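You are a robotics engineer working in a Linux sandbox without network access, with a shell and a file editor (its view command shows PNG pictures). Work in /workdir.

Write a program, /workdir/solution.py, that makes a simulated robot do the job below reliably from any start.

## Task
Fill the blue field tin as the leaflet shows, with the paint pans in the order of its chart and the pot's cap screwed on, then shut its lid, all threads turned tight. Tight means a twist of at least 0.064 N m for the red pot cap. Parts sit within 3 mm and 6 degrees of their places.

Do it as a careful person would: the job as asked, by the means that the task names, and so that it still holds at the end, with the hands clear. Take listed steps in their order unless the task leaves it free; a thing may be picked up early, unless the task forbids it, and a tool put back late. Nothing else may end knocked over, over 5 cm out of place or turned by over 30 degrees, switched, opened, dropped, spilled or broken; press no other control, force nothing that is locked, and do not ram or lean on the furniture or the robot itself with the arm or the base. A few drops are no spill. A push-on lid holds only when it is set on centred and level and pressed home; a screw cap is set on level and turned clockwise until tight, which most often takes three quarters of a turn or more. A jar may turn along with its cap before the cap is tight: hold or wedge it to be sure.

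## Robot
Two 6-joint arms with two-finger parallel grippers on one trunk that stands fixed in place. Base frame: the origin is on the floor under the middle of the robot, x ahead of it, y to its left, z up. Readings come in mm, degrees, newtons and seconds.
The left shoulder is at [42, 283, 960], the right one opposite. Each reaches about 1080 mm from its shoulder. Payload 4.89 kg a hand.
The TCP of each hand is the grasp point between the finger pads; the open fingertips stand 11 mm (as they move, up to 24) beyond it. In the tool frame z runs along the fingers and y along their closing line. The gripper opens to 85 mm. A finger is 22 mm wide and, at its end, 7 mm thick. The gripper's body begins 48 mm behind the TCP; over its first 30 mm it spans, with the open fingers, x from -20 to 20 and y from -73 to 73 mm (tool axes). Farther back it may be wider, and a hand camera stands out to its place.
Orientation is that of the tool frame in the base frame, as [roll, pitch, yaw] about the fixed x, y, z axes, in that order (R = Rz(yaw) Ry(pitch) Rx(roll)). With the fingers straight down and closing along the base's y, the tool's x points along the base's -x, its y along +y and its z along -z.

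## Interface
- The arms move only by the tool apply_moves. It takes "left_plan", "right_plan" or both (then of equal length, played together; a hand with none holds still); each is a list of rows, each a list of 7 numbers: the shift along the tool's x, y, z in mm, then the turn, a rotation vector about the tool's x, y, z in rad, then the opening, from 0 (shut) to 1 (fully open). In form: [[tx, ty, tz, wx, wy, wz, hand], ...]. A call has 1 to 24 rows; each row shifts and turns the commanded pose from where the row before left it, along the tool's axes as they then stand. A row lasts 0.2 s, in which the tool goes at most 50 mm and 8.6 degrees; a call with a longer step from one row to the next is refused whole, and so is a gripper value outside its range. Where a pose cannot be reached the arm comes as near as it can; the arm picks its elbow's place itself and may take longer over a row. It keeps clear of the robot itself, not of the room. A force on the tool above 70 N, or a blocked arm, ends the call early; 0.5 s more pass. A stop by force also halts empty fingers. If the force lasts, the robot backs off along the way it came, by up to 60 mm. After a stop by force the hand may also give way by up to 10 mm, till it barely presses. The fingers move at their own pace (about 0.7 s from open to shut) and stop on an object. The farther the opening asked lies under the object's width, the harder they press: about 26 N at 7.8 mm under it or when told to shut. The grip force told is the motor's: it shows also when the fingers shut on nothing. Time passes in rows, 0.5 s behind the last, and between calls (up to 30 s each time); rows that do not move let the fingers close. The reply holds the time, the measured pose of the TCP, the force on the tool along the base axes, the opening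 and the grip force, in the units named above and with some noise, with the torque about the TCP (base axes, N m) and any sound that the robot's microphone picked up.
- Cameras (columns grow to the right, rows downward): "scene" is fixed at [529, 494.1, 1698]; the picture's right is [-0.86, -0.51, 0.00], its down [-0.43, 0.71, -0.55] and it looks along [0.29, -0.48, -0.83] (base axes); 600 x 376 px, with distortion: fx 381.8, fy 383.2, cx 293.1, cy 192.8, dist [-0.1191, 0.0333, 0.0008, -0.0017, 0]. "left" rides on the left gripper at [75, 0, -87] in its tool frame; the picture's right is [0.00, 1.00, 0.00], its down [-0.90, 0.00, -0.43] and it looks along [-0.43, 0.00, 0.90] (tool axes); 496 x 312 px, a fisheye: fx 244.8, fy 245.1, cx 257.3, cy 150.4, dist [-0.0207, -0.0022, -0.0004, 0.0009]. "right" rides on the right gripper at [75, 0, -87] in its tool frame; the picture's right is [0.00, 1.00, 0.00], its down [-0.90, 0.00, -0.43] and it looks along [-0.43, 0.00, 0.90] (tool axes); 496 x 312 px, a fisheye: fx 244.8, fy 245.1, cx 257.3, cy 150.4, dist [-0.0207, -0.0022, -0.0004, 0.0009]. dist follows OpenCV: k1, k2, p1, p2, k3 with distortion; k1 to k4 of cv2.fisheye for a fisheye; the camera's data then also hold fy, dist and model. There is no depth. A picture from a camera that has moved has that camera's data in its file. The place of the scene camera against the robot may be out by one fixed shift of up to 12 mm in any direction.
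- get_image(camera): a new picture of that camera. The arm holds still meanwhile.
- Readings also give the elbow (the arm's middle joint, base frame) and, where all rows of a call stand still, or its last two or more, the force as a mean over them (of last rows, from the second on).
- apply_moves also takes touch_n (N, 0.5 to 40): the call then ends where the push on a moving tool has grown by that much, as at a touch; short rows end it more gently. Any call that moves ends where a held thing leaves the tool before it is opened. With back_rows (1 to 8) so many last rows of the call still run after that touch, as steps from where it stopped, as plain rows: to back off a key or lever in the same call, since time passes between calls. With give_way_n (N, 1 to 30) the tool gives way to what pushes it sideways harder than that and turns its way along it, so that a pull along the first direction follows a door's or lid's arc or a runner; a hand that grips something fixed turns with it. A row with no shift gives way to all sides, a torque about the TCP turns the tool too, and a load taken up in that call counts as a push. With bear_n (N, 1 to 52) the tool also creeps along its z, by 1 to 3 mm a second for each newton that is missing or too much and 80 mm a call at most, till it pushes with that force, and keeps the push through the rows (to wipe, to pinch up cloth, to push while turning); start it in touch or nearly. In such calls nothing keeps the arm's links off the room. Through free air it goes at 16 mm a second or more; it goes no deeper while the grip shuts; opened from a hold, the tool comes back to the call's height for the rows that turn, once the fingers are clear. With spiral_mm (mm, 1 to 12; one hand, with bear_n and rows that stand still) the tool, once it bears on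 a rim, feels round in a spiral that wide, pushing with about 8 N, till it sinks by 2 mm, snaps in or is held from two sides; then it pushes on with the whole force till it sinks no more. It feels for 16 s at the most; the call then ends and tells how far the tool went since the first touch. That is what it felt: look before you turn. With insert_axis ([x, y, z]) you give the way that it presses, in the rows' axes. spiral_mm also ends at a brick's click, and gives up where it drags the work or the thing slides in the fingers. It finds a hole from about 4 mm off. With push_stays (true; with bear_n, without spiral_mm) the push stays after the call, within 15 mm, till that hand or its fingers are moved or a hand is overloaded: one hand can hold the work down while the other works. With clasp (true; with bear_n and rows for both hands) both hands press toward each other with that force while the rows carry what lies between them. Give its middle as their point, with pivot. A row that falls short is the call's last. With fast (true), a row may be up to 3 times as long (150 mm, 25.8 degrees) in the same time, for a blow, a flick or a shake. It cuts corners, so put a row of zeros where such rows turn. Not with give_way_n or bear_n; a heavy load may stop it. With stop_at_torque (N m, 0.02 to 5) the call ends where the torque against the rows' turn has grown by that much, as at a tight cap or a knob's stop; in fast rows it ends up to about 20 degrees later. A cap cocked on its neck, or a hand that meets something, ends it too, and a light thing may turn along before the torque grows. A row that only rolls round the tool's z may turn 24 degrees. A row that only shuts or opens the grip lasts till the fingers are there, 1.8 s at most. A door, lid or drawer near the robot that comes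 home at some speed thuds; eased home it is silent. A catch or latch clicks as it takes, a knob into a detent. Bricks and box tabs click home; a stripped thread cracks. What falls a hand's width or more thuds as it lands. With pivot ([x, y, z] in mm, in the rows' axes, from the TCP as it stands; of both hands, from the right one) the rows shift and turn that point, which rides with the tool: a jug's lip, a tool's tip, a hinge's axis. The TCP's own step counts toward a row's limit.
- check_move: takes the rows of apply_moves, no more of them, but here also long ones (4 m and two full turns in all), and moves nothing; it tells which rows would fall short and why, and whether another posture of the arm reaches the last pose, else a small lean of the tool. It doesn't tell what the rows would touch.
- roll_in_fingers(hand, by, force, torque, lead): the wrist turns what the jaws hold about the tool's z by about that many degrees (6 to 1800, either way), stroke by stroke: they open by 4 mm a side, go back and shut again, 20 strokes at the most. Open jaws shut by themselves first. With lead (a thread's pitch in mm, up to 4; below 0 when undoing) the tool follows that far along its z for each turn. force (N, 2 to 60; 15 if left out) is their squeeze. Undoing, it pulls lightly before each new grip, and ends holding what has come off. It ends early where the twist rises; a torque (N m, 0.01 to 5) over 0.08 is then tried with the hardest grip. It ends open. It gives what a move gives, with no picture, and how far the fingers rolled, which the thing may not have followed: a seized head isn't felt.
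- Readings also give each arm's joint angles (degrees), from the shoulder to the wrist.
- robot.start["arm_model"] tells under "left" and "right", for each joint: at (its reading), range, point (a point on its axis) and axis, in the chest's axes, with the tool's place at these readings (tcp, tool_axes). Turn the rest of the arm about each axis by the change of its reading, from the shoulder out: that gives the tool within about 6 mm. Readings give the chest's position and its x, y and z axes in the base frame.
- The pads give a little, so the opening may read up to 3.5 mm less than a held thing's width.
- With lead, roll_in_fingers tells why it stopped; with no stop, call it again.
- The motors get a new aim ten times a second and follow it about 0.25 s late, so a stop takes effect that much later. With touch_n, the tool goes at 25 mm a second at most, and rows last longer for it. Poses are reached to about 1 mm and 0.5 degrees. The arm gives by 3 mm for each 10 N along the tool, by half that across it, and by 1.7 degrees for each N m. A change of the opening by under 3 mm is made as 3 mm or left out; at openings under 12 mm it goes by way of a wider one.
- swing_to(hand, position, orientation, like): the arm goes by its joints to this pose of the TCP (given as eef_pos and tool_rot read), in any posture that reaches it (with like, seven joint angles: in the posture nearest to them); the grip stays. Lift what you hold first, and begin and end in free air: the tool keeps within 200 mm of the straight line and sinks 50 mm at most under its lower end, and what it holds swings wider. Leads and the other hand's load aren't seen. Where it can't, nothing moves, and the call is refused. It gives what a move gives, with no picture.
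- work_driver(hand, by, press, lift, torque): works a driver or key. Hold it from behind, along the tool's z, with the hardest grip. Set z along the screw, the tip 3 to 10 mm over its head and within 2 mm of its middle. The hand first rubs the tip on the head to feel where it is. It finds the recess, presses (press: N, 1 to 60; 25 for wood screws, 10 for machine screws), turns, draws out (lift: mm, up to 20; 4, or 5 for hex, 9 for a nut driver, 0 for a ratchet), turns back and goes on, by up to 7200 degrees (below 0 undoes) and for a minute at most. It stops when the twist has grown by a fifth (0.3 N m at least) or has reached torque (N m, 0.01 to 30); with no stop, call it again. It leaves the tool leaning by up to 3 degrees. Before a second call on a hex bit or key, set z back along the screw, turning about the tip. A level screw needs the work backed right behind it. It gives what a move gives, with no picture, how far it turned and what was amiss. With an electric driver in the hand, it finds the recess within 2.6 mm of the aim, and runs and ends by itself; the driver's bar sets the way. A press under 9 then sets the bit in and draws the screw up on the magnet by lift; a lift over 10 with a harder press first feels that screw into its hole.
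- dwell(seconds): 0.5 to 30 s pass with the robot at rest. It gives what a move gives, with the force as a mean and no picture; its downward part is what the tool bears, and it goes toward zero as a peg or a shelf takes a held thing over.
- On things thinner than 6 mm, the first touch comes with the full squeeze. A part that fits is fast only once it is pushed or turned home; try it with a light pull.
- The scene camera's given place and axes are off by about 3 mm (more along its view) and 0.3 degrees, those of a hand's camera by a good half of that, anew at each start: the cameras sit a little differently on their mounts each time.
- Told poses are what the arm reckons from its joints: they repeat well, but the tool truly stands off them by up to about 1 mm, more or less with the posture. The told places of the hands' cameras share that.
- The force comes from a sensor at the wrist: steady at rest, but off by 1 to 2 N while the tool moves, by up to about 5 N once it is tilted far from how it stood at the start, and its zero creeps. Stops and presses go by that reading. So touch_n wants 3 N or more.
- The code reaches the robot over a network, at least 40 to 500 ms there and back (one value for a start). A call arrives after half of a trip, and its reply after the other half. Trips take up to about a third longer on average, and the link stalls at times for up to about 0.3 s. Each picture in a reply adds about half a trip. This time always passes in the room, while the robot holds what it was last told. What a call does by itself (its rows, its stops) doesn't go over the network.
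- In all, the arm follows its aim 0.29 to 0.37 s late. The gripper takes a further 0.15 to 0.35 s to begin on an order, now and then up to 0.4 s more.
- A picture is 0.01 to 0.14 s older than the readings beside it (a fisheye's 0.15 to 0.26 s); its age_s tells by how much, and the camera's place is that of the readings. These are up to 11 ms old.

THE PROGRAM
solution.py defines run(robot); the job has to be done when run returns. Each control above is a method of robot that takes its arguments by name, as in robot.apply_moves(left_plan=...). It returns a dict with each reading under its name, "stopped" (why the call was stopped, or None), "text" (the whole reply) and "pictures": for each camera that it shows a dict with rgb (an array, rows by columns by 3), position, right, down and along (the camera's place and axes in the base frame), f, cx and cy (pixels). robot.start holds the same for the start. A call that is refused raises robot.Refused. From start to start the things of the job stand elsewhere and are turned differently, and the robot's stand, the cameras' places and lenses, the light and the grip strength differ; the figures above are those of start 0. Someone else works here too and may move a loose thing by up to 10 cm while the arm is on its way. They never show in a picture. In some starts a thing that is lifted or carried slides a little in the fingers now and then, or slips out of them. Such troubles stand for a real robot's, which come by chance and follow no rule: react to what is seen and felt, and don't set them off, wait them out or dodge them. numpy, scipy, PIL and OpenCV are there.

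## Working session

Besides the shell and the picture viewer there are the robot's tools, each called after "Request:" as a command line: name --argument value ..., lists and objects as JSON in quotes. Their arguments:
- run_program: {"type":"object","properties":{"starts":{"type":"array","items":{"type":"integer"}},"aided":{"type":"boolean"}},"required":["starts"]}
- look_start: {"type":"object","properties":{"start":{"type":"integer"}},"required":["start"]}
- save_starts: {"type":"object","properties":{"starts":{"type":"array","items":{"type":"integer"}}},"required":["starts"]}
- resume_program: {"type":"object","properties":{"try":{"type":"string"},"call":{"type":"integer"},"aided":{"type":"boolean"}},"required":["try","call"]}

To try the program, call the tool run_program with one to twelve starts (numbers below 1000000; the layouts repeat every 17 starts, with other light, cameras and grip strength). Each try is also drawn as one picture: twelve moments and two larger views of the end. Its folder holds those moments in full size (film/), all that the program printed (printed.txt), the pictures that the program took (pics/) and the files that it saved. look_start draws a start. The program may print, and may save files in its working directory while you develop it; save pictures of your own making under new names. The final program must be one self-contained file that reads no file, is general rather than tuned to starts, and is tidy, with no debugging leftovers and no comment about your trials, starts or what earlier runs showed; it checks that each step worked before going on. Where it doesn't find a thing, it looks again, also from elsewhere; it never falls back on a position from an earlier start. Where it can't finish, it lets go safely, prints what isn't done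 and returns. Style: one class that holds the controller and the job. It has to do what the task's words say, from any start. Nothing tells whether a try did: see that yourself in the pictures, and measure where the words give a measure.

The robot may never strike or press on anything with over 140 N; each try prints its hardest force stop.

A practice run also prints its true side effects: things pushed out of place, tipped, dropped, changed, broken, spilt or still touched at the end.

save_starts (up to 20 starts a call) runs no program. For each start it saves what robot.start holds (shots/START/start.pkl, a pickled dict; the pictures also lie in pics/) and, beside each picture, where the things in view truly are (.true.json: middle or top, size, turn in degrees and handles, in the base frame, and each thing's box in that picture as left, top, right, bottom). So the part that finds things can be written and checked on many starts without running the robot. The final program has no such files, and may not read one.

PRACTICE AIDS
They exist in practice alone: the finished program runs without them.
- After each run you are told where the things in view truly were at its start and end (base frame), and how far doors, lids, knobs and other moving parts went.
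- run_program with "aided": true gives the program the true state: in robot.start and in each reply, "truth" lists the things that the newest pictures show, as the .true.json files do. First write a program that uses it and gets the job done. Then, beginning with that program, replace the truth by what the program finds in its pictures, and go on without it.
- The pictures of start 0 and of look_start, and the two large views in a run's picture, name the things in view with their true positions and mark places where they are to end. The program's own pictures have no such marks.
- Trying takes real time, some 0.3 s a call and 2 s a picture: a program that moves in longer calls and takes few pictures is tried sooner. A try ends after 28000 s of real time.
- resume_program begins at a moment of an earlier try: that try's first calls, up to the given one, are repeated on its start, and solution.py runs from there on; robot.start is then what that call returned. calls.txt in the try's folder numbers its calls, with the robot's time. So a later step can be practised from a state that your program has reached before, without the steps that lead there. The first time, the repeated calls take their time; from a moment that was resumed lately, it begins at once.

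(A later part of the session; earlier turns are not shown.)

Request:
run_program --starts '[183,184,185,186,187,188,189,190,191,192,193,266]'

```text
start 183: the program ran to its end; ended at 1175 s after 621 calls; force stops 0; side effects: none; picture: runs/040_start183/film.png
truly, at the start (base frame, mm): blue field tin middle [688.0, -55.0, 769.0], turned -90.0 degrees; yellow paint pan middle [790.0, -384.0, 764.0], turned 85.0 degrees; orange paint pan middle [639.0, 345.0, 756.0], turned -148.0 degrees; red paint pan middle [747.0, -259.0, 764.0], turned -162.0 degrees; pink paint pan middle [690.0, 342.0, 756.0], turned -85.0 degrees; purple paint pan middle [633.0, 231.0, 764.0], turned -21.0 degrees; blue paint pan middle [758.0, -208.0, 764.0], turned -31.0 degrees; teal paint pan middle [678.0, 228.0, 764.0], turned 139.0 degrees; green paint pan middle [636.0, -451.0, 756.0], turned -10.0 degrees; beige paint pan middle [764.0, 239.0, 764.0], turned -140.0 degrees; brown paint pan middle [657.0, -220.0, 764.0], turned -90.0 degrees; grey paint pan middle [804.0, -439.0, 756.0], turned 75.0 degrees; black paint pan middle [741.0, 101.0, 764.0], turned 36.0 degrees; small wiping sponge middle [627.0, 183.0, 766.0], turned -15.0 degrees; little mixing dish middle [779.0, 306.0, 765.0], turned -83.0 degrees; square water pot middle [831.0, -213.0, 770.0], turned -144.0 degrees
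truly, at the end (base frame, mm): blue field tin middle [692.0, -53.0, 769.0], turned -90.0 degrees; yellow paint pan middle [717.0, 16.0, 768.0], turned 90.0 degrees; orange paint pan middle [717.0, -7.0, 768.0], turned 90.0 degrees; red paint pan middle [718.0, -29.0, 768.0], turned 90.0 degrees; pink paint pan middle [717.0, -52.0, 768.0], turned 90.0 degrees; purple paint pan middle [718.0, -75.0, 768.0], turned 90.0 degrees; blue paint pan middle [718.0, -97.0, 768.0], turned -90.0 degrees; teal paint pan middle [663.0, 15.0, 768.0], turned -90.0 degrees; green paint pan middle [663.0, -7.0, 768.0], turned -90.0 degrees; beige paint pan middle [663.0, -30.0, 768.0], turned -90.0 degrees; brown paint pan middle [663.0, -52.0, 768.0], turned 91.0 degrees; grey paint pan middle [664.0, -75.0, 768.0], turned 90.0 degrees; black paint pan middle [664.0, -98.0, 768.0], turned 90.0 degrees; small wiping sponge middle [660.0, 45.0, 770.0], turned 90.0 degrees; little mixing dish middle [661.0, -141.0, 769.0], turned 7.0 degrees; square water pot middle [720.0, -140.0, 774.0], turned -1.0 degrees
Trying again: the fingers did not shut well on the pan.
The cap is tight at 0.13 N m.
The tin is filled and shut.

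start 184: the program ran to its end; ended at 1047 s after 548 calls; force stops 0; side effects: none; picture: runs/040_start184/film.png
truly, at the start (base frame, mm): blue field tin middle [638.0, -5.0, 769.0], turned -90.0 degrees; yellow paint pan middle [768.0, -287.0, 764.0], turned -83.0 degrees; orange paint pan middle [683.0, 262.0, 764.0], turned -136.0 degrees; red paint pan middle [568.0, -367.0, 764.0], turned 140.0 degrees; pink paint pan middle [740.0, 361.0, 764.0], turned -61.0 degrees; purple paint pan middle [579.0, 182.0, 764.0], turned 158.0 degrees; blue paint pan middle [692.0, -390.0, 760.0], turned -147.0 degrees; teal paint pan middle [641.0, 384.0, 756.0], turned 121.0 degrees; green paint pan middle [728.0, -163.0, 764.0], turned 130.0 degrees; beige paint pan middle [710.0, 212.0, 764.0], turned 138.0 degrees; brown paint pan middle [641.0, -194.0, 764.0], turned -31.0 degrees; grey paint pan middle [687.0, -228.0, 764.0], turned -14.0 degrees; black paint pan middle [654.0, 200.0, 764.0], turned 106.0 degrees; small wiping sponge middle [599.0, 286.0, 766.0], turned 8.0 degrees; little mixing dish middle [675.0, 325.0, 765.0], turned -90.0 degrees; square water pot middle [620.0, -373.0, 770.0], turned 48.0 degrees
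truly, at the end (base frame, mm): blue field tin middle [641.0, -4.0, 769.0], turned -90.0 degrees; yellow paint pan middle [667.0, 65.0, 768.0], turned -90.0 degrees; orange paint pan middle [667.0, 42.0, 768.0], turned -90.0 degrees; red paint pan middle [667.0, 20.0, 768.0], turned 90.0 degrees; pink paint pan middle [666.0, -3.0, 768.0], turned 90.0 degrees; purple paint pan middle [667.0, -26.0, 768.0], turned 90.0 degrees; blue paint pan middle [667.0, -48.0, 768.0], turned 90.0 degrees; teal paint pan middle [613.0, 65.0, 768.0], turned 90.0 degrees; green paint pan middle [613.0, 42.0, 768.0], turned -90.0 degrees; beige paint pan middle [613.0, 19.0, 768.0], turned -90.0 degrees; brown paint pan middle [613.0, -3.0, 768.0], turned 90.0 degrees; grey paint pan middle [613.0, -25.0, 768.0], turned 90.0 degrees; black paint pan middle [613.0, -49.0, 768.0], turned -90.0 degrees; small wiping sponge middle [610.0, 95.0, 770.0], turned 90.0 degrees; little mixing dish middle [611.0, -91.0, 769.0], turned 179.0 degrees; square water pot middle [669.0, -91.0, 774.0], turned 179.0 degrees
The cap is tight at 0.12 N m.
The tin is filled and shut.

start 185: the program ran to its end; ended at 1179 s after 546 calls; force stops 0; side effects: none; picture: runs/040_start185/film.png
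truly, at the start (base frame, mm): blue field tin middle [788.0, 45.0, 769.0], turned -90.0 degrees; yellow paint pan middle [826.0, -150.0, 764.0], turned -123.0 degrees; orange paint pan middle [759.0, 215.0, 764.0], turned -156.0 degrees; red paint pan middle [740.0, -116.0, 764.0], turned 81.0 degrees; pink paint pan middle [728.0, 284.0, 764.0], turned -98.0 degrees; purple paint pan middle [749.0, 428.0, 761.0], turned 49.0 degrees; blue paint pan middle [820.0, -354.0, 756.0], turned 169.0 degrees; teal paint pan middle [831.0, 439.0, 756.0], turned -146.0 degrees; green paint pan middle [719.0, -237.0, 764.0], turned -29.0 degrees; beige paint pan middle [826.0, 213.0, 764.0], turned -177.0 degrees; brown paint pan middle [744.0, -323.0, 764.0], turned 156.0 degrees; grey paint pan middle [815.0, -265.0, 764.0], turned 155.0 degrees; black paint pan middle [857.0, 381.0, 764.0], turned 125.0 degrees; small wiping sponge middle [773.0, 261.0, 766.0], turned 96.0 degrees; little mixing dish middle [859.0, 323.0, 765.0], turned 171.0 degrees; square water pot middle [920.0, -267.0, 770.0], turned 92.0 degrees
truly, at the end (base frame, mm): blue field tin middle [792.0, 45.0, 769.0], turned -90.0 degrees; yellow paint pan middle [818.0, 114.0, 768.0], turned -90.0 degrees; orange paint pan middle [818.0, 91.0, 768.0], turned -90.0 degrees; red paint pan middle [818.0, 69.0, 768.0], turned 90.0 degrees; pink paint pan middle [818.0, 46.0, 768.0], turned 91.0 degrees; purple paint pan middle [818.0, 23.0, 768.0], turned 90.0 degrees; blue paint pan middle [818.0, 1.0, 768.0], turned 90.0 degrees; teal paint pan middle [763.0, 113.0, 768.0], turned -90.0 degrees; green paint pan middle [764.0, 91.0, 768.0], turned 90.0 degrees; beige paint pan middle [764.0, 68.0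, 768.0], turned 90.0 degrees; brown paint pan middle [764.0, 46.0, 768.0], turned -90.0 degrees; grey paint pan middle [764.0, 24.0, 768.0], turned 90.0 degrees; black paint pan middle [764.0, 1.0, 768.0], turned -90.0 degrees; small wiping sponge middle [760.0, 143.0, 770.0], turned -90.0 degrees; little mixing dish middle [762.0, -42.0, 769.0], turned 77.0 degrees; square water pot middle [820.0, -42.0, 774.0], turned -1.0 degrees
truly, parts that move: field tin lid turns from 0 (shut) to 118 (open) degrees: 118 at the start, 118 to 118 on the way, 118 at the end; lamp swivel turns from -150 (shut) to 150 (open) degrees: -0 at the start, -0 to -0 on the way, -0 at the end
The cap is tight at 0.18 N m.
The tin is filled and shut.

start 186: the program ran to its end; ended at 981 s after 573 calls; force stops 0; side effects: none; picture: runs/040_start186/film.png
truly, at the start (base frame, mm): blue field tin middle [688.0, -105.0, 769.0], turned -90.0 degrees; yellow paint pan middle [779.0, -411.0, 764.0], turned -10.0 degrees; orange paint pan middle [715.0, 59.0, 764.0], turned -12.0 degrees; red paint pan middle [625.0, -483.0, 760.0], turned 93.0 degrees; pink paint pan middle [725.0, 112.0, 764.0], turned -90.0 degrees; purple paint pan middle [629.0, 55.0, 764.0], turned 83.0 degrees; blue paint pan middle [801.0, -489.0, 761.0], turned -149.0 degrees; teal paint pan middle [807.0, 274.0, 760.0], turned 87.0 degrees; green paint pan middle [672.0, -416.0, 764.0], turned 132.0 degrees; beige paint pan middle [669.0, 233.0, 764.0], turned 79.0 degrees; brown paint pan middle [673.0, -318.0, 764.0], turned -59.0 degrees; grey paint pan middle [838.0, -369.0, 764.0], turned -173.0 degrees; black paint pan middle [641.0, 109.0, 764.0], turned -13.0 degrees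; small wiping sponge middle [646.0, 282.0, 762.0], turned -50.0 degrees; little mixing dish middle [746.0, 259.0, 765.0], turned 162.0 degrees; square water pot middle [793.0, -268.0, 770.0], turned 67.0 degrees
truly, at the end (base frame, mm): blue field tin middle [692.0, -105.0, 769.0], turned -90.0 degrees; yellow paint pan middle [717.0, -36.0, 768.0], turned -90.0 degrees; orange paint pan middle [717.0, -59.0, 768.0], turned 90.0 degrees; red paint pan middle [717.0, -81.0, 768.0], turned 90.0 degrees; pink paint pan middle [718.0, -104.0, 768.0], turned 90.0 degrees; purple paint pan middle [717.0, -127.0, 768.0], turned 91.0 degrees; blue paint pan middle [718.0, -149.0, 768.0], turned 91.0 degrees; teal paint pan middle [663.0, -36.0, 768.0], turned -90.0 degrees; green paint pan middle [663.0, -59.0, 768.0], turned -90.0 degrees; beige paint pan middle [664.0, -82.0, 768.0], turned 90.0 degrees; brown paint pan middle [664.0, -104.0, 768.0], turned -89.0 degrees; grey paint pan middle [664.0, -126.0, 768.0], turned -90.0 degrees; black paint pan middle [664.0, -149.0, 768.0], turned 91.0 degrees; small wiping sponge middle [660.0, -7.0, 770.0], turned 90.0 degrees; little mixing dish middle [661.0, -192.0, 769.0], turned -106.0 degrees; square water pot middle [720.0, -192.0, 774.0], turned -91.0 degrees
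The cap is tight at 0.13 N m.
The tin is filled and shut.

start 187: the program ran to its end; ended at 1134 s after 592 calls; force stops 0; side effects: none; picture: runs/040_start187/film.png
truly, at the start (base frame, mm): blue field tin middle [788.0, -55.0, 769.0], turned -90.0 degrees; yellow paint pan middle [912.0, -415.0, 764.0], turned 11.0 degrees; orange paint pan middle [821.0, 325.0, 760.0], turned -84.0 degrees; red paint pan middle [800.0, -326.0, 764.0], turned -73.0 degrees; pink paint pan middle [795.0, 171.0, 764.0], turned 178.0 degrees; purple paint pan middle [735.0, 148.0, 764.0], turned 93.0 degrees; blue paint pan middle [719.0, -343.0, 764.0], turned -8.0 degrees; teal paint pan middle [810.0, 114.0, 764.0], turned -93.0 degrees; green paint pan middle [897.0, -325.0, 764.0], turned 116.0 degrees; beige paint pan middle [863.0, 151.0, 764.0], turned 159.0 degrees; brown paint pan middle [771.0, -439.0, 759.0], turned -98.0 degrees; grey paint pan middle [801.0, -382.0, 764.0], turned 113.0 degrees; black paint pan middle [775.0, 242.0, 764.0], turned -173.0 degrees; small wiping sponge middle [732.0, 328.0, 763.0], turned 30.0 degrees; little mixing dish middle [905.0, 334.0, 757.0], turned 95.0 degrees; square water pot middle [907.0, -246.0, 770.0], turned -78.0 degrees
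truly, at the end (base frame, mm): blue field tin middle [792.0, -55.0, 769.0], turned -90.0 degrees; yellow paint pan middle [818.0, 13.0, 768.0], turned 90.0 degrees; orange paint pan middle [817.0, -10.0, 768.0], turned -90.0 degrees; red paint pan middle [818.0, -32.0, 768.0], turned -90.0 degrees; pink paint pan middle [818.0, -55.0, 768.0], turned 90.0 degrees; purple paint pan middle [817.0, -77.0, 768.0], turned -90.0 degrees; blue paint pan middle [818.0, -100.0, 768.0], turned 90.0 degrees; teal paint pan middle [764.0, 13.0, 768.0], turned -90.0 degrees; green paint pan middle [764.0, -9.0, 768.0], turned -90.0 degrees; beige paint pan middle [764.0, -32.0, 768.0], turned -90.0 degrees; brown paint pan middle [764.0, -54.0, 768.0], turned 90.0 degrees; grey paint pan middle [764.0, -77.0, 768.0], turned 90.0 degrees; black paint pan middle [764.0, -100.0, 768.0], turned -90.0 degrees; small wiping sponge middle [761.0, 43.0, 770.0], turned 90.0 degrees; little mixing dish middle [762.0, -142.0, 769.0], turned -82.0 degrees; square water pot middle [820.0, -142.0, 774.0], turned -91.0 degrees
The cap is tight at 0.42 N m.
The tin is filled and shut.

start 188: the program ran to its end; ended at 1138 s after 619 calls; force stops 0; side effects: none; picture: runs/040_start188/film.png
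truly, at the start (base frame, mm): blue field tin middle [788.0, -5.0, 769.0], turned -90.0 degrees; yellow paint pan middle [872.0, -397.0, 756.0], turned 164.0 degrees; orange paint pan middle [866.0, 383.0, 756.0], turned 180.0 degrees; red paint pan middle [885.0, -239.0, 764.0], turned 175.0 degrees; pink paint pan middle [799.0, 273.0, 764.0], turned 2.0 degrees; purple paint pan middle [726.0, 164.0, 764.0], turned -78.0 degrees; blue paint pan middle [731.0, -220.0, 764.0], turned 75.0 degrees; teal paint pan middle [767.0, 344.0, 764.0], turned -84.0 degrees; green paint pan middle [924.0, -215.0, 764.0], turned 89.0 degrees; beige paint pan middle [759.0, 249.0, 764.0], turned -138.0 degrees; brown paint pan middle [826.0, -335.0, 764.0], turned 148.0 degrees; grey paint pan middle [869.0, -321.0, 764.0], turned 4.0 degrees; black paint pan middle [863.0, 269.0, 764.0], turned -20.0 degrees; small wiping sponge middle [787.0, 395.0, 758.0], turned -54.0 degrees; little mixing dish middle [831.0, 188.0, 765.0], turned 125.0 degrees; square water pot middle [925.0, -293.0, 770.0], turned -79.0 degrees
truly, at the end (base frame, mm): blue field tin middle [793.0, -5.0, 769.0], turned -89.0 degrees; yellow paint pan middle [818.0, 64.0, 768.0], turned -89.0 degrees; orange paint pan middle [818.0, 41.0, 768.0], turned -89.0 degrees; red paint pan middle [818.0, 18.0, 768.0], turned -89.0 degrees; pink paint pan middle [818.0, -4.0, 768.0], turned 91.0 degrees; purple paint pan middle [819.0, -27.0, 768.0], turned -90.0 degrees; blue paint pan middle [819.0, -49.0, 768.0], turned 91.0 degrees; teal paint pan middle [764.0, 63.0, 768.0], turned -90.0 degrees; green paint pan middle [764.0, 41.0, 768.0], turned 91.0 degrees; beige paint pan middle [764.0, 18.0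, 768.0], turned 90.0 degrees; brown paint pan middle [764.0, -4.0, 768.0], turned 91.0 degrees; grey paint pan middle [764.0, -27.0, 768.0], turned 90.0 degrees; black paint pan middle [765.0, -49.0, 768.0], turned 90.0 degrees; small wiping sponge middle [761.0, 93.0, 770.0], turned 91.0 degrees; little mixing dish middle [763.0, -92.0, 769.0], turned 34.0 degrees; square water pot middle [821.0, -92.0, 774.0], turned -1.0 degrees
Trying again: the paint pan 6 is not where it was.
Trying again: the left hand did not get through: stopped in row 5 (left hand): the held thing left the tool; the commanded pose is now the measured one.
The cap is tight at 0.16 N m.
The tin is filled and shut.

start 189: the program ran to its end; ended at 1011 s after 539 calls; force stops 0; side effects: none; picture: runs/040_start189/film.png
truly, at the start (base frame, mm): blue field tin middle [738.0, -55.0, 769.0], turned -90.0 degrees; yellow paint pan middle [723.0, -324.0, 764.0], turned 98.0 degrees; orange paint pan middle [670.0, 95.0, 764.0], turned -173.0 degrees; red paint pan middle [876.0, -247.0, 764.0], turned 159.0 degrees; pink paint pan middle [731.0, 106.0, 764.0], turned 130.0 degrees; purple paint pan middle [700.0, 157.0, 764.0], turned 21.0 degrees; blue paint pan middle [675.0, -319.0, 764.0], turned 72.0 degrees; teal paint pan middle [768.0, 197.0, 764.0], turned -75.0 degrees; green paint pan middle [750.0, -450.0, 756.0], turned -55.0 degrees; beige paint pan middle [730.0, 336.0, 756.0], turned 148.0 degrees; brown paint pan middle [799.0, -317.0, 764.0], turned 45.0 degrees; grey paint pan middle [868.0, -343.0, 764.0], turned -138.0 degrees; black paint pan middle [685.0, 281.0, 764.0], turned 152.0 degrees; small wiping sponge middle [803.0, 340.0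, 758.0], turned 152.0 degrees; little mixing dish middle [775.0, 275.0, 765.0], turned -90.0 degrees; square water pot middle [828.0, -241.0, 770.0], turned -153.0 degrees
truly, at the end (base frame, mm): blue field tin middle [741.0, -55.0, 769.0], turned -90.0 degrees; yellow paint pan middle [767.0, 14.0, 768.0], turned -90.0 degrees; orange paint pan middle [767.0, -9.0, 768.0], turned -90.0 degrees; red paint pan middle [767.0, -32.0, 768.0], turned -90.0 degrees; pink paint pan middle [767.0, -54.0, 768.0], turned 91.0 degrees; purple paint pan middle [767.0, -77.0, 768.0], turned -90.0 degrees; blue paint pan middle [767.0, -99.0, 768.0], turned -90.0 degrees; teal paint pan middle [712.0, 14.0, 768.0], turned -90.0 degrees; green paint pan middle [713.0, -9.0, 768.0], turned -90.0 degrees; beige paint pan middle [713.0, -32.0, 768.0], turned -90.0 degrees; brown paint pan middle [713.0, -54.0, 768.0], turned -90.0 degrees; grey paint pan middle [713.0, -76.0, 768.0], turned 90.0 degrees; black paint pan middle [713.0, -99.0, 768.0], turned -90.0 degrees; small wiping sponge middle [710.0, 43.0, 770.0], turned -90.0 degrees; little mixing dish middle [710.0, -142.0, 769.0], turned -179.0 degrees; square water pot middle [769.0, -142.0, 774.0], turned 179.0 degrees
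The cap is tight at 0.12 N m.
The tin is filled and shut.

start 190: the program ran to its end; ended at 1193 s after 604 calls; force stops 0; side effects: none; picture: runs/040_start190/film.png
truly, at the start (base frame, mm): blue field tin middle [788.0, 45.0, 769.0], turned -90.0 degrees; yellow paint pan middle [814.0, -115.0, 764.0], turned -81.0 degrees; orange paint pan middle [753.0, 335.0, 764.0], turned 39.0 degrees; red paint pan middle [718.0, -275.0, 764.0], turned 69.0 degrees; pink paint pan middle [830.0, 443.0, 756.0], turned 74.0 degrees; purple paint pan middle [812.0, 198.0, 764.0], turned -23.0 degrees; teal paint pan middle [779.0, 268.0, 764.0], turned 106.0 degrees; green paint pan middle [929.0, -353.0, 756.0], turned 76.0 degrees; beige paint pan middle [729.0, 236.0, 764.0], turned 171.0 degrees; brown paint pan middle [880.0, -203.0, 764.0], turned 78.0 degrees; grey paint pan middle [866.0, -292.0, 764.0], turned -132.0 degrees; black paint pan middle [865.0, 268.0, 764.0], turned -74.0 degrees; small wiping sponge middle [800.0, 362.0, 766.0], turned 35.0 degrees; little mixing dish middle [741.0, 431.0, 761.0], turned 40.0 degrees; square water pot middle [785.0, -322.0, 770.0], turned -84.0 degrees; blue water brush middle [902.0, 285.0, 769.0], turned 180.0 degrees
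truly, at the end (base frame, mm): blue field tin middle [791.0, 45.0, 769.0], turned -90.0 degrees; yellow paint pan middle [817.0, 113.0, 768.0], turned -90.0 degrees; orange paint pan middle [817.0, 90.0, 768.0], turned 90.0 degrees; red paint pan middle [817.0, 68.0, 768.0], turned 90.0 degrees; pink paint pan middle [817.0, 45.0, 768.0], turned 90.0 degrees; purple paint pan middle [817.0, 23.0, 768.0], turned -90.0 degrees; blue paint pan middle [817.0, 1.0, 768.0], turned -90.0 degrees; teal paint pan middle [763.0, 113.0, 768.0], turned 90.0 degrees; green paint pan middle [763.0, 91.0, 768.0], turned -89.0 degrees; beige paint pan middle [763.0, 68.0, 768.0], turned -89.0 degrees; brown paint pan middle [763.0, 46.0, 768.0], turned -90.0 degrees; grey paint pan middle [763.0, 23.0, 768.0], turned 90.0 degrees; black paint pan middle [763.0, 0.0, 768.0], turned 90.0 degrees; small wiping sponge middle [760.0, 144.0, 770.0], turned -90.0 degrees; little mixing dish middle [761.0, -43.0, 769.0], turned 135.0 degrees; square water pot middle [819.0, -42.0, 774.0], turned -1.0 degrees
Trying again: the paint pan 6 is not where it was.
The cap is tight at 0.12 N m.
The tin is filled and shut.

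start 191: the program ran to its end; ended at 1434 s after 712 calls; force stops 0; side effects: none; picture: runs/040_start191/film.png
truly, at the start (base frame, mm): blue field tin middle [738.0, -55.0, 769.0], turned -90.0 degrees; yellow paint pan middle [783.0, -436.0, 760.0], turned 71.0 degrees; orange paint pan middle [785.0, 93.0, 764.0], turned 75.0 degrees; red paint pan middle [865.0, -308.0, 764.0], turned 142.0 degrees; pink paint pan middle [688.0, 234.0, 764.0], turned 177.0 degrees; purple paint pan middle [673.0, 88.0, 764.0], turned -99.0 degrees; blue paint pan middle [814.0, -365.0, 764.0], turned 110.0 degrees; teal paint pan middle [799.0, 145.0, 764.0], turned 52.0 degrees; green paint pan middle [743.0, -328.0, 764.0], turned -176.0 degrees; beige paint pan middle [741.0, 204.0, 764.0], turned -71.0 degrees; brown paint pan middle [879.0, -364.0, 764.0], turned 31.0 degrees; grey paint pan middle [714.0, -217.0, 764.0], turned 39.0 degrees; black paint pan middle [795.0, 291.0, 764.0], turned 122.0 degrees; small wiping sponge middle [810.0, 200.0, 766.0], turned -149.0 degrees; little mixing dish middle [680.0, 343.0, 757.0], turned 177.0 degrees; square water pot middle [794.0, -287.0, 770.0], turned 28.0 degrees
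truly, at the end (base frame, mm): blue field tin middle [742.0, -55.0, 769.0], turned -90.0 degrees; yellow paint pan middle [767.0, 14.0, 768.0], turned -90.0 degrees; orange paint pan middle [767.0, -9.0, 768.0], turned -90.0 degrees; red paint pan middle [767.0, -31.0, 768.0], turned 90.0 degrees; pink paint pan middle [767.0, -53.0, 768.0], turned -90.0 degrees; purple paint pan middle [768.0, -76.0, 768.0], turned 90.0 degrees; blue paint pan middle [768.0, -98.0, 768.0], turned 90.0 degrees; teal paint pan middle [713.0, 14.0, 768.0], turned -90.0 degrees; green paint pan middle [713.0, -9.0, 768.0], turned -90.0 degrees; beige paint pan middle [713.0, -31.0, 768.0], turned 90.0 degrees; brown paint pan middle [713.0, -54.0, 768.0], turned -90.0 degrees; grey paint pan middle [713.0, -76.0, 768.0], turned 90.0 degrees; black paint pan middle [713.0, -99.0, 768.0], turned -90.0 degrees; small wiping sponge middle [710.0, 44.0, 770.0], turned 90.0 degrees; little mixing dish middle [711.0, -142.0, 769.0], turned -27.0 degrees; square water pot middle [769.0, -142.0, 774.0], turned 89.0 degrees
Trying again: the right hand did not get through: stopped in row 5 (right hand): the held thing left the tool; the commanded pose is now the measured one.
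Trying again: the fingers did not shut well on the pan.
Trying again: the fingers did not shut well on the pan.
The cap is tight at 0.13 N m.
The tin is filled and shut.

start 192: the program ran to its end; ended at 1395 s after 636 calls; force stops 0; side effects: none; picture: runs/040_start192/film.png
truly, at the start (base frame, mm): blue field tin middle [788.0, 95.0, 769.0], turned -90.0 degrees; yellow paint pan middle [754.0, -299.0, 756.0], turned -136.0 degrees; orange paint pan middle [728.0, 377.0, 764.0], turned 28.0 degrees; red paint pan middle [872.0, -195.0, 764.0], turned -34.0 degrees; pink paint pan middle [862.0, 305.0, 764.0], turned 28.0 degrees; purple paint pan middle [813.0, 299.0, 764.0], turned 9.0 degrees; blue paint pan middle [890.0, -81.0, 764.0], turned 92.0 degrees; teal paint pan middle [802.0, 349.0, 764.0], turned -5.0 degrees; green paint pan middle [926.0, -163.0, 764.0], turned -92.0 degrees; beige paint pan middle [757.0, 312.0, 764.0], turned -90.0 degrees; brown paint pan middle [876.0, -137.0, 764.0], turned 30.0 degrees; grey paint pan middle [800.0, -163.0, 764.0], turned 167.0 degrees; black paint pan middle [864.0, 493.0, 756.0], turned 146.0 degrees; small wiping sponge middle [756.0, 450.0, 766.0], turned -65.0 degrees; little mixing dish middle [825.0, 425.0, 765.0], turned -90.0 degrees; square water pot middle [892.0, -245.0, 770.0], turned 10.0 degrees
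truly, at the end (base frame, mm): blue field tin middle [792.0, 95.0, 769.0], turned -90.0 degrees; yellow paint pan middle [818.0, 164.0, 768.0], turned 90.0 degrees; orange paint pan middle [818.0, 141.0, 768.0], turned 90.0 degrees; red paint pan middle [818.0, 119.0, 768.0], turned -90.0 degrees; pink paint pan middle [818.0, 96.0, 768.0], turned 90.0 degrees; purple paint pan middle [818.0, 74.0, 768.0], turned -90.0 degrees; blue paint pan middle [818.0, 51.0, 768.0], turned 90.0 degrees; teal paint pan middle [764.0, 163.0, 768.0], turned 90.0 degrees; green paint pan middle [764.0, 141.0, 768.0], turned -90.0 degrees; beige paint pan middle [764.0, 119.0, 768.0], turned -90.0 degrees; brown paint pan middle [764.0, 96.0, 768.0], turned 90.0 degrees; grey paint pan middle [764.0, 74.0, 768.0], turned -90.0 degrees; black paint pan middle [764.0, 51.0, 768.0], turned -90.0 degrees; small wiping sponge middle [761.0, 194.0, 770.0], turned 90.0 degrees; little mixing dish middle [762.0, 7.0, 769.0], turned -1.0 degrees; square water pot middle [820.0, 8.0, 774.0], turned 89.0 degrees
Trying again: the right hand did not get through: stopped in row 20 (right hand): the held thing left the tool; the commanded pose is now the measured one.
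The cap is tight at 0.14 N m.
The tin is filled and shut.

start 193: the program ran to its end; ended at 1460 s after 690 calls; force stops 0; side effects: none; picture: runs/040_start193/film.png
truly, at the start (base frame, mm): blue field tin middle [738.0, 45.0, 769.0], turned -90.0 degrees; yellow paint pan middle [867.0, -109.0, 764.0], turned 47.0 degrees; orange paint pan middle [679.0, 322.0, 764.0], turned -123.0 degrees; pink paint pan middle [668.0, 211.0, 764.0], turned 17.0 degrees; purple paint pan middle [725.0, 391.0, 764.0], turned 96.0 degrees; blue paint pan middle [733.0, -343.0, 756.0], turned -6.0 degrees; teal paint pan middle [803.0, 309.0, 764.0], turned -177.0 degrees; green paint pan middle [791.0, -353.0, 756.0], turned 75.0 degrees; beige paint pan middle [733.0, 209.0, 764.0], turned 14.0 degrees; brown paint pan middle [879.0, -221.0, 764.0], turned 61.0 degrees; grey paint pan middle [818.0, -129.0, 764.0], turned -15.0 degrees; black paint pan middle [807.0, 230.0, 764.0], turned 45.0 degrees; small wiping sponge middle [811.0, 433.0, 758.0], turned -56.0 degrees; little mixing dish middle [798.0, 373.0, 765.0], turned -55.0 degrees; square water pot middle [677.0, -342.0, 766.0], turned 141.0 degrees; blue water brush middle [852.0, 285.0, 769.0], turned 180.0 degrees
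truly, at the end (base frame, mm): blue field tin middle [742.0, 46.0, 769.0], turned -90.0 degrees; yellow paint pan middle [768.0, 115.0, 768.0], turned -90.0 degrees; orange paint pan middle [768.0, 93.0, 768.0], turned 90.0 degrees; red paint pan middle [768.0, 70.0, 768.0], turned 90.0 degrees; pink paint pan middle [768.0, 47.0, 768.0], turned -90.0 degrees; purple paint pan middle [768.0, 25.0, 768.0], turned 90.0 degrees; blue paint pan middle [768.0, 3.0, 768.0], turned 90.0 degrees; teal paint pan middle [714.0, 115.0, 768.0], turned 90.0 degrees; green paint pan middle [714.0, 92.0, 768.0], turned -90.0 degrees; beige paint pan middle [714.0, 69.0, 768.0], turned 90.0 degrees; brown paint pan middle [714.0, 47.0, 768.0], turned 90.0 degrees; grey paint pan middle [714.0, 25.0, 768.0], turned -90.0 degrees; black paint pan middle [714.0, 2.0, 768.0], turned -90.0 degrees; small wiping sponge middle [710.0, 144.0, 770.0], turned 90.0 degrees; little mixing dish middle [712.0, -41.0, 769.0], turned -147.0 degrees; square water pot middle [770.0, -41.0, 774.0], turned -91.0 degrees
The cap is tight at 0.16 N m.
Trying again: the fingers did not shut well on the brush.
The tin is filled and shut.

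start 266: the program ran to its end; ended at 1457 s after 752 calls; force stops 0; side effects: none; picture: runs/040_start266/film.png
truly, at the start (base frame, mm): blue field tin middle [863.0, -15.0, 769.0], turned 89.0 degrees; yellow paint pan middle [782.0, -230.0, 764.0], turned -30.0 degrees; orange paint pan middle [721.0, 222.0, 764.0], turned 147.0 degrees; red paint pan middle [732.0, -273.0, 764.0], turned 21.0 degrees; pink paint pan middle [721.0, 334.0, 764.0], turned 15.0 degrees; purple paint pan middle [820.0, 238.0, 764.0], turned -103.0 degrees; blue paint pan middle [874.0, -165.0, 764.0], turned -67.0 degrees; teal paint pan middle [734.0, 383.0, 756.0], turned -136.0 degrees; green paint pan middle [821.0, -345.0, 764.0], turned 124.0 degrees; beige paint pan middle [766.0, 311.0, 764.0], turned -148.0 degrees; brown paint pan middle [794.0, -162.0, 764.0], turned 106.0 degrees; grey paint pan middle [722.0, -395.0, 756.0], turned 48.0 degrees; black paint pan middle [760.0, 200.0, 764.0], turned -177.0 degrees; small wiping sponge middle [882.0, 392.0, 758.0], turned -52.0 degrees; little mixing dish middle [822.0, 346.0, 765.0], turned 56.0 degrees; square water pot middle [781.0, -290.0, 770.0], turned -85.0 degrees
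truly, at the end (base frame, mm): blue field tin middle [832.0, -11.0, 769.0], turned 90.0 degrees; yellow paint pan middle [806.0, -79.0, 768.0], turned 90.0 degrees; orange paint pan middle [806.0, -56.0, 768.0], turned -90.0 degrees; red paint pan middle [806.0, -34.0, 768.0], turned -90.0 degrees; pink paint pan middle [806.0, -12.0, 768.0], turned -90.0 degrees; purple paint pan middle [806.0, 11.0, 768.0], turned -90.0 degrees; blue paint pan middle [806.0, 34.0, 768.0], turned 90.0 degrees; teal paint pan middle [860.0, -79.0, 768.0], turned 90.0 degrees; green paint pan middle [860.0, -56.0, 768.0], turned 90.0 degrees; beige paint pan middle [860.0, -34.0, 768.0], turned 90.0 degrees; brown paint pan middle [860.0, -11.0, 768.0], turned 90.0 degrees; grey paint pan middle [860.0, 11.0, 768.0], turned 90.0 degrees; black paint pan middle [860.0, 34.0, 768.0], turned 90.0 degrees; small wiping sponge middle [863.0, -109.0, 770.0], turned -89.0 degrees; little mixing dish middle [862.0, 77.0, 769.0], turned -39.0 degrees; square water pot middle [804.0, 76.0, 774.0], turned 179.0 degrees
Trying again: the right hand did not get through: stopped in row 5 (right hand): the held thing left the tool; the commanded pose is now the measured one.
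The cap is tight at 0.12 N m.
The tin is filled and shut.
```

```bash
cd /workdir && cmp solution.py my/final_v3.py && echo same && ls runs | tail -14 && ls runs/$(ls runs | grep '^040' | head -1) && wc -l solution.py
```

```text
same
039_start182
039_start249
040_start183
040_start184
040_start185
040_start186
040_start187
040_start188
040_start189
040_start190
040_start191
040_start192
040_start193
040_start266
calls.txt
film
film.png
pics
printed.txt
solution.py
1784 solution.py
```

```bash
cd /workdir && python3 - <<'E'
import glob,os
from PIL import Image, ImageDraw
runs=sorted(glob.glob('runs/040_*'))
tiles=[]
for r in runs:
    im=Image.open(r+'/film.png').convert('RGB')
    print(r,im.size, sorted(os.listdir(r+'/pics'))[-4:], sorted(os.listdir(r+'/film'))[-3:])
E
```

```text
runs/040_start183 (1280, 1000) ['655_left.json', '655_left.png', '659_right.json', '659_right.png'] ['09_862s.png', '10_1011s.png', '11_1175s.png']
runs/040_start184 (1280, 1000) ['582_left.json', '582_left.png', '585_right.json', '585_right.png'] ['09_781s.png', '10_913s.png', '11_1047s.png']
runs/040_start185 (1280, 1000) ['582_left.json', '582_left.png', '585_left.json', '585_left.png'] ['09_865s.png', '10_1017s.png', '11_1179s.png']
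runs/040_start186 (1280, 1000) ['605_left.json', '605_left.png', '608_right.json', '608_right.png'] ['09_779s.png', '10_866s.png', '11_981s.png']
runs/040_start187 (1280, 1000) ['627_left.json', '627_left.png', '630_right.json', '630_right.png'] ['09_851s.png', '10_998s.png', '11_1134s.png']
runs/040_start188 (1280, 1000) ['652_left.json', '652_left.png', '655_right.json', '655_right.png'] ['09_922s.png', '10_1023s.png', '11_1138s.png']
runs/040_start189 (1280, 1000) ['570_left.json', '570_left.png', '573_right.json', '573_right.png'] ['09_746s.png', '10_875s.png', '11_1011s.png']
runs/040_start190 (1280, 1000) ['640_left.json', '640_left.png', '642_left.json', '642_left.png'] ['09_883s.png', '10_1033s.png', '11_1193s.png']
runs/040_start191 (1280, 1000) ['747_left.json', '747_left.png', '751_right.json', '751_right.png'] ['09_1071s.png', '10_1250s.png', '11_1434s.png']
runs/040_start192 (1280, 1000) ['672_left.json', '672_left.png', '674_left.json', '674_left.png'] ['09_1073s.png', '10_1256s.png', '11_1395s.png']
runs/040_start193 (1280, 1000) ['726_left.json', '726_left.png', '728_left.json', '728_left.png'] ['09_1111s.png', '10_1302s.png', '11_1460s.png']
runs/040_start266 (1280, 1000) ['788_left.json', '788_left.png', '793_right.json', '793_right.png'] ['09_1094s.png', '10_1284s.png', '11_1457s.png']
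```

```bash
cd /workdir && for r in runs/040_*; do echo "== $r"; tail -8 $r/printed.txt; done
```

```text
== runs/040_start183
Trying again: the fingers did not shut well on the pan.
The cap is tight at 0.13 N m.
The tin is filled and shut.
== runs/040_start184
The cap is tight at 0.12 N m.
The tin is filled and shut.
== runs/040_start185
The cap is tight at 0.18 N m.
The tin is filled and shut.
== runs/040_start186
The cap is tight at 0.13 N m.
The tin is filled and shut.
== runs/040_start187
The cap is tight at 0.42 N m.
The tin is filled and shut.
== runs/040_start188
Trying again: the paint pan 6 is not where it was.
Trying again: the left hand did not get through: stopped in row 5 (left hand): the held thing left the tool; the commanded pose is now the measured one.
The cap is tight at 0.16 N m.
The tin is filled and shut.
== runs/040_start189
The cap is tight at 0.12 N m.
The tin is filled and shut.
== runs/040_start190
Trying again: the paint pan 6 is not where it was.
The cap is tight at 0.12 N m.
The tin is filled and shut.
== runs/040_start191
Trying again: the right hand did not get through: stopped in row 5 (right hand): the held thing left the tool; the commanded pose is now the measured one.
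Trying again: the fingers did not shut well on the pan.
Trying again: the fingers did not shut well on the pan.
The cap is tight at 0.13 N m.
The tin is filled and shut.
== runs/040_start192
Trying again: the right hand did not get through: stopped in row 20 (right hand): the held thing left the tool; the commanded pose is now the measured one.
The cap is tight at 0.14 N m.
The tin is filled and shut.
== runs/040_start193
The cap is tight at 0.16 N m.
Trying again: the fingers did not shut well on the brush.
The tin is filled and shut.
== runs/040_start266
Trying again: the right hand did not get through: stopped in row 5 (right hand): the held thing left the tool; the commanded pose is now the measured one.
The cap is tight at 0.12 N m.
The tin is filled and shut.
```

```bash
cd /workdir && python3 - <<'E'
import glob,os
from PIL import Image, ImageDraw
runs=sorted(glob.glob('runs/040_*'))
# last program picture
W,H=496,312
m=Image.new('RGB',(W*3,H*4))
for i,r in enumerate(runs):
    p=sorted(glob.glob(r+'/pics/*.png'),key=lambda s:int(os.path.basename(s).split('_')[0]))[-1]
    im=Image.open(p).convert('RGB').resize((W,H))
    ImageDraw.Draw(im).text((5,5),r.split('_')[-1]+' '+os.path.basename(p),fill=(255,255,0))
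    m.paste(im,((i%3)*W,(i//3)*H))
m.save('my/m040_last.png')
for k in range(3):
    m=Image.new('RGB',(1280,1600))
    for i,r in enumerate(runs[k*4:k*4+4]):
        im=Image.open(r+'/film.png').convert('RGB').crop((0,600,1280,1000))
        ImageDraw.Draw(im).text((5,25),r.split('_')[-1],fill=(255,255,0))
        m.paste(im,(0,i*400))
    m.save(f'my/m040_end{k}.png')
E
```

```text
(no output)
```

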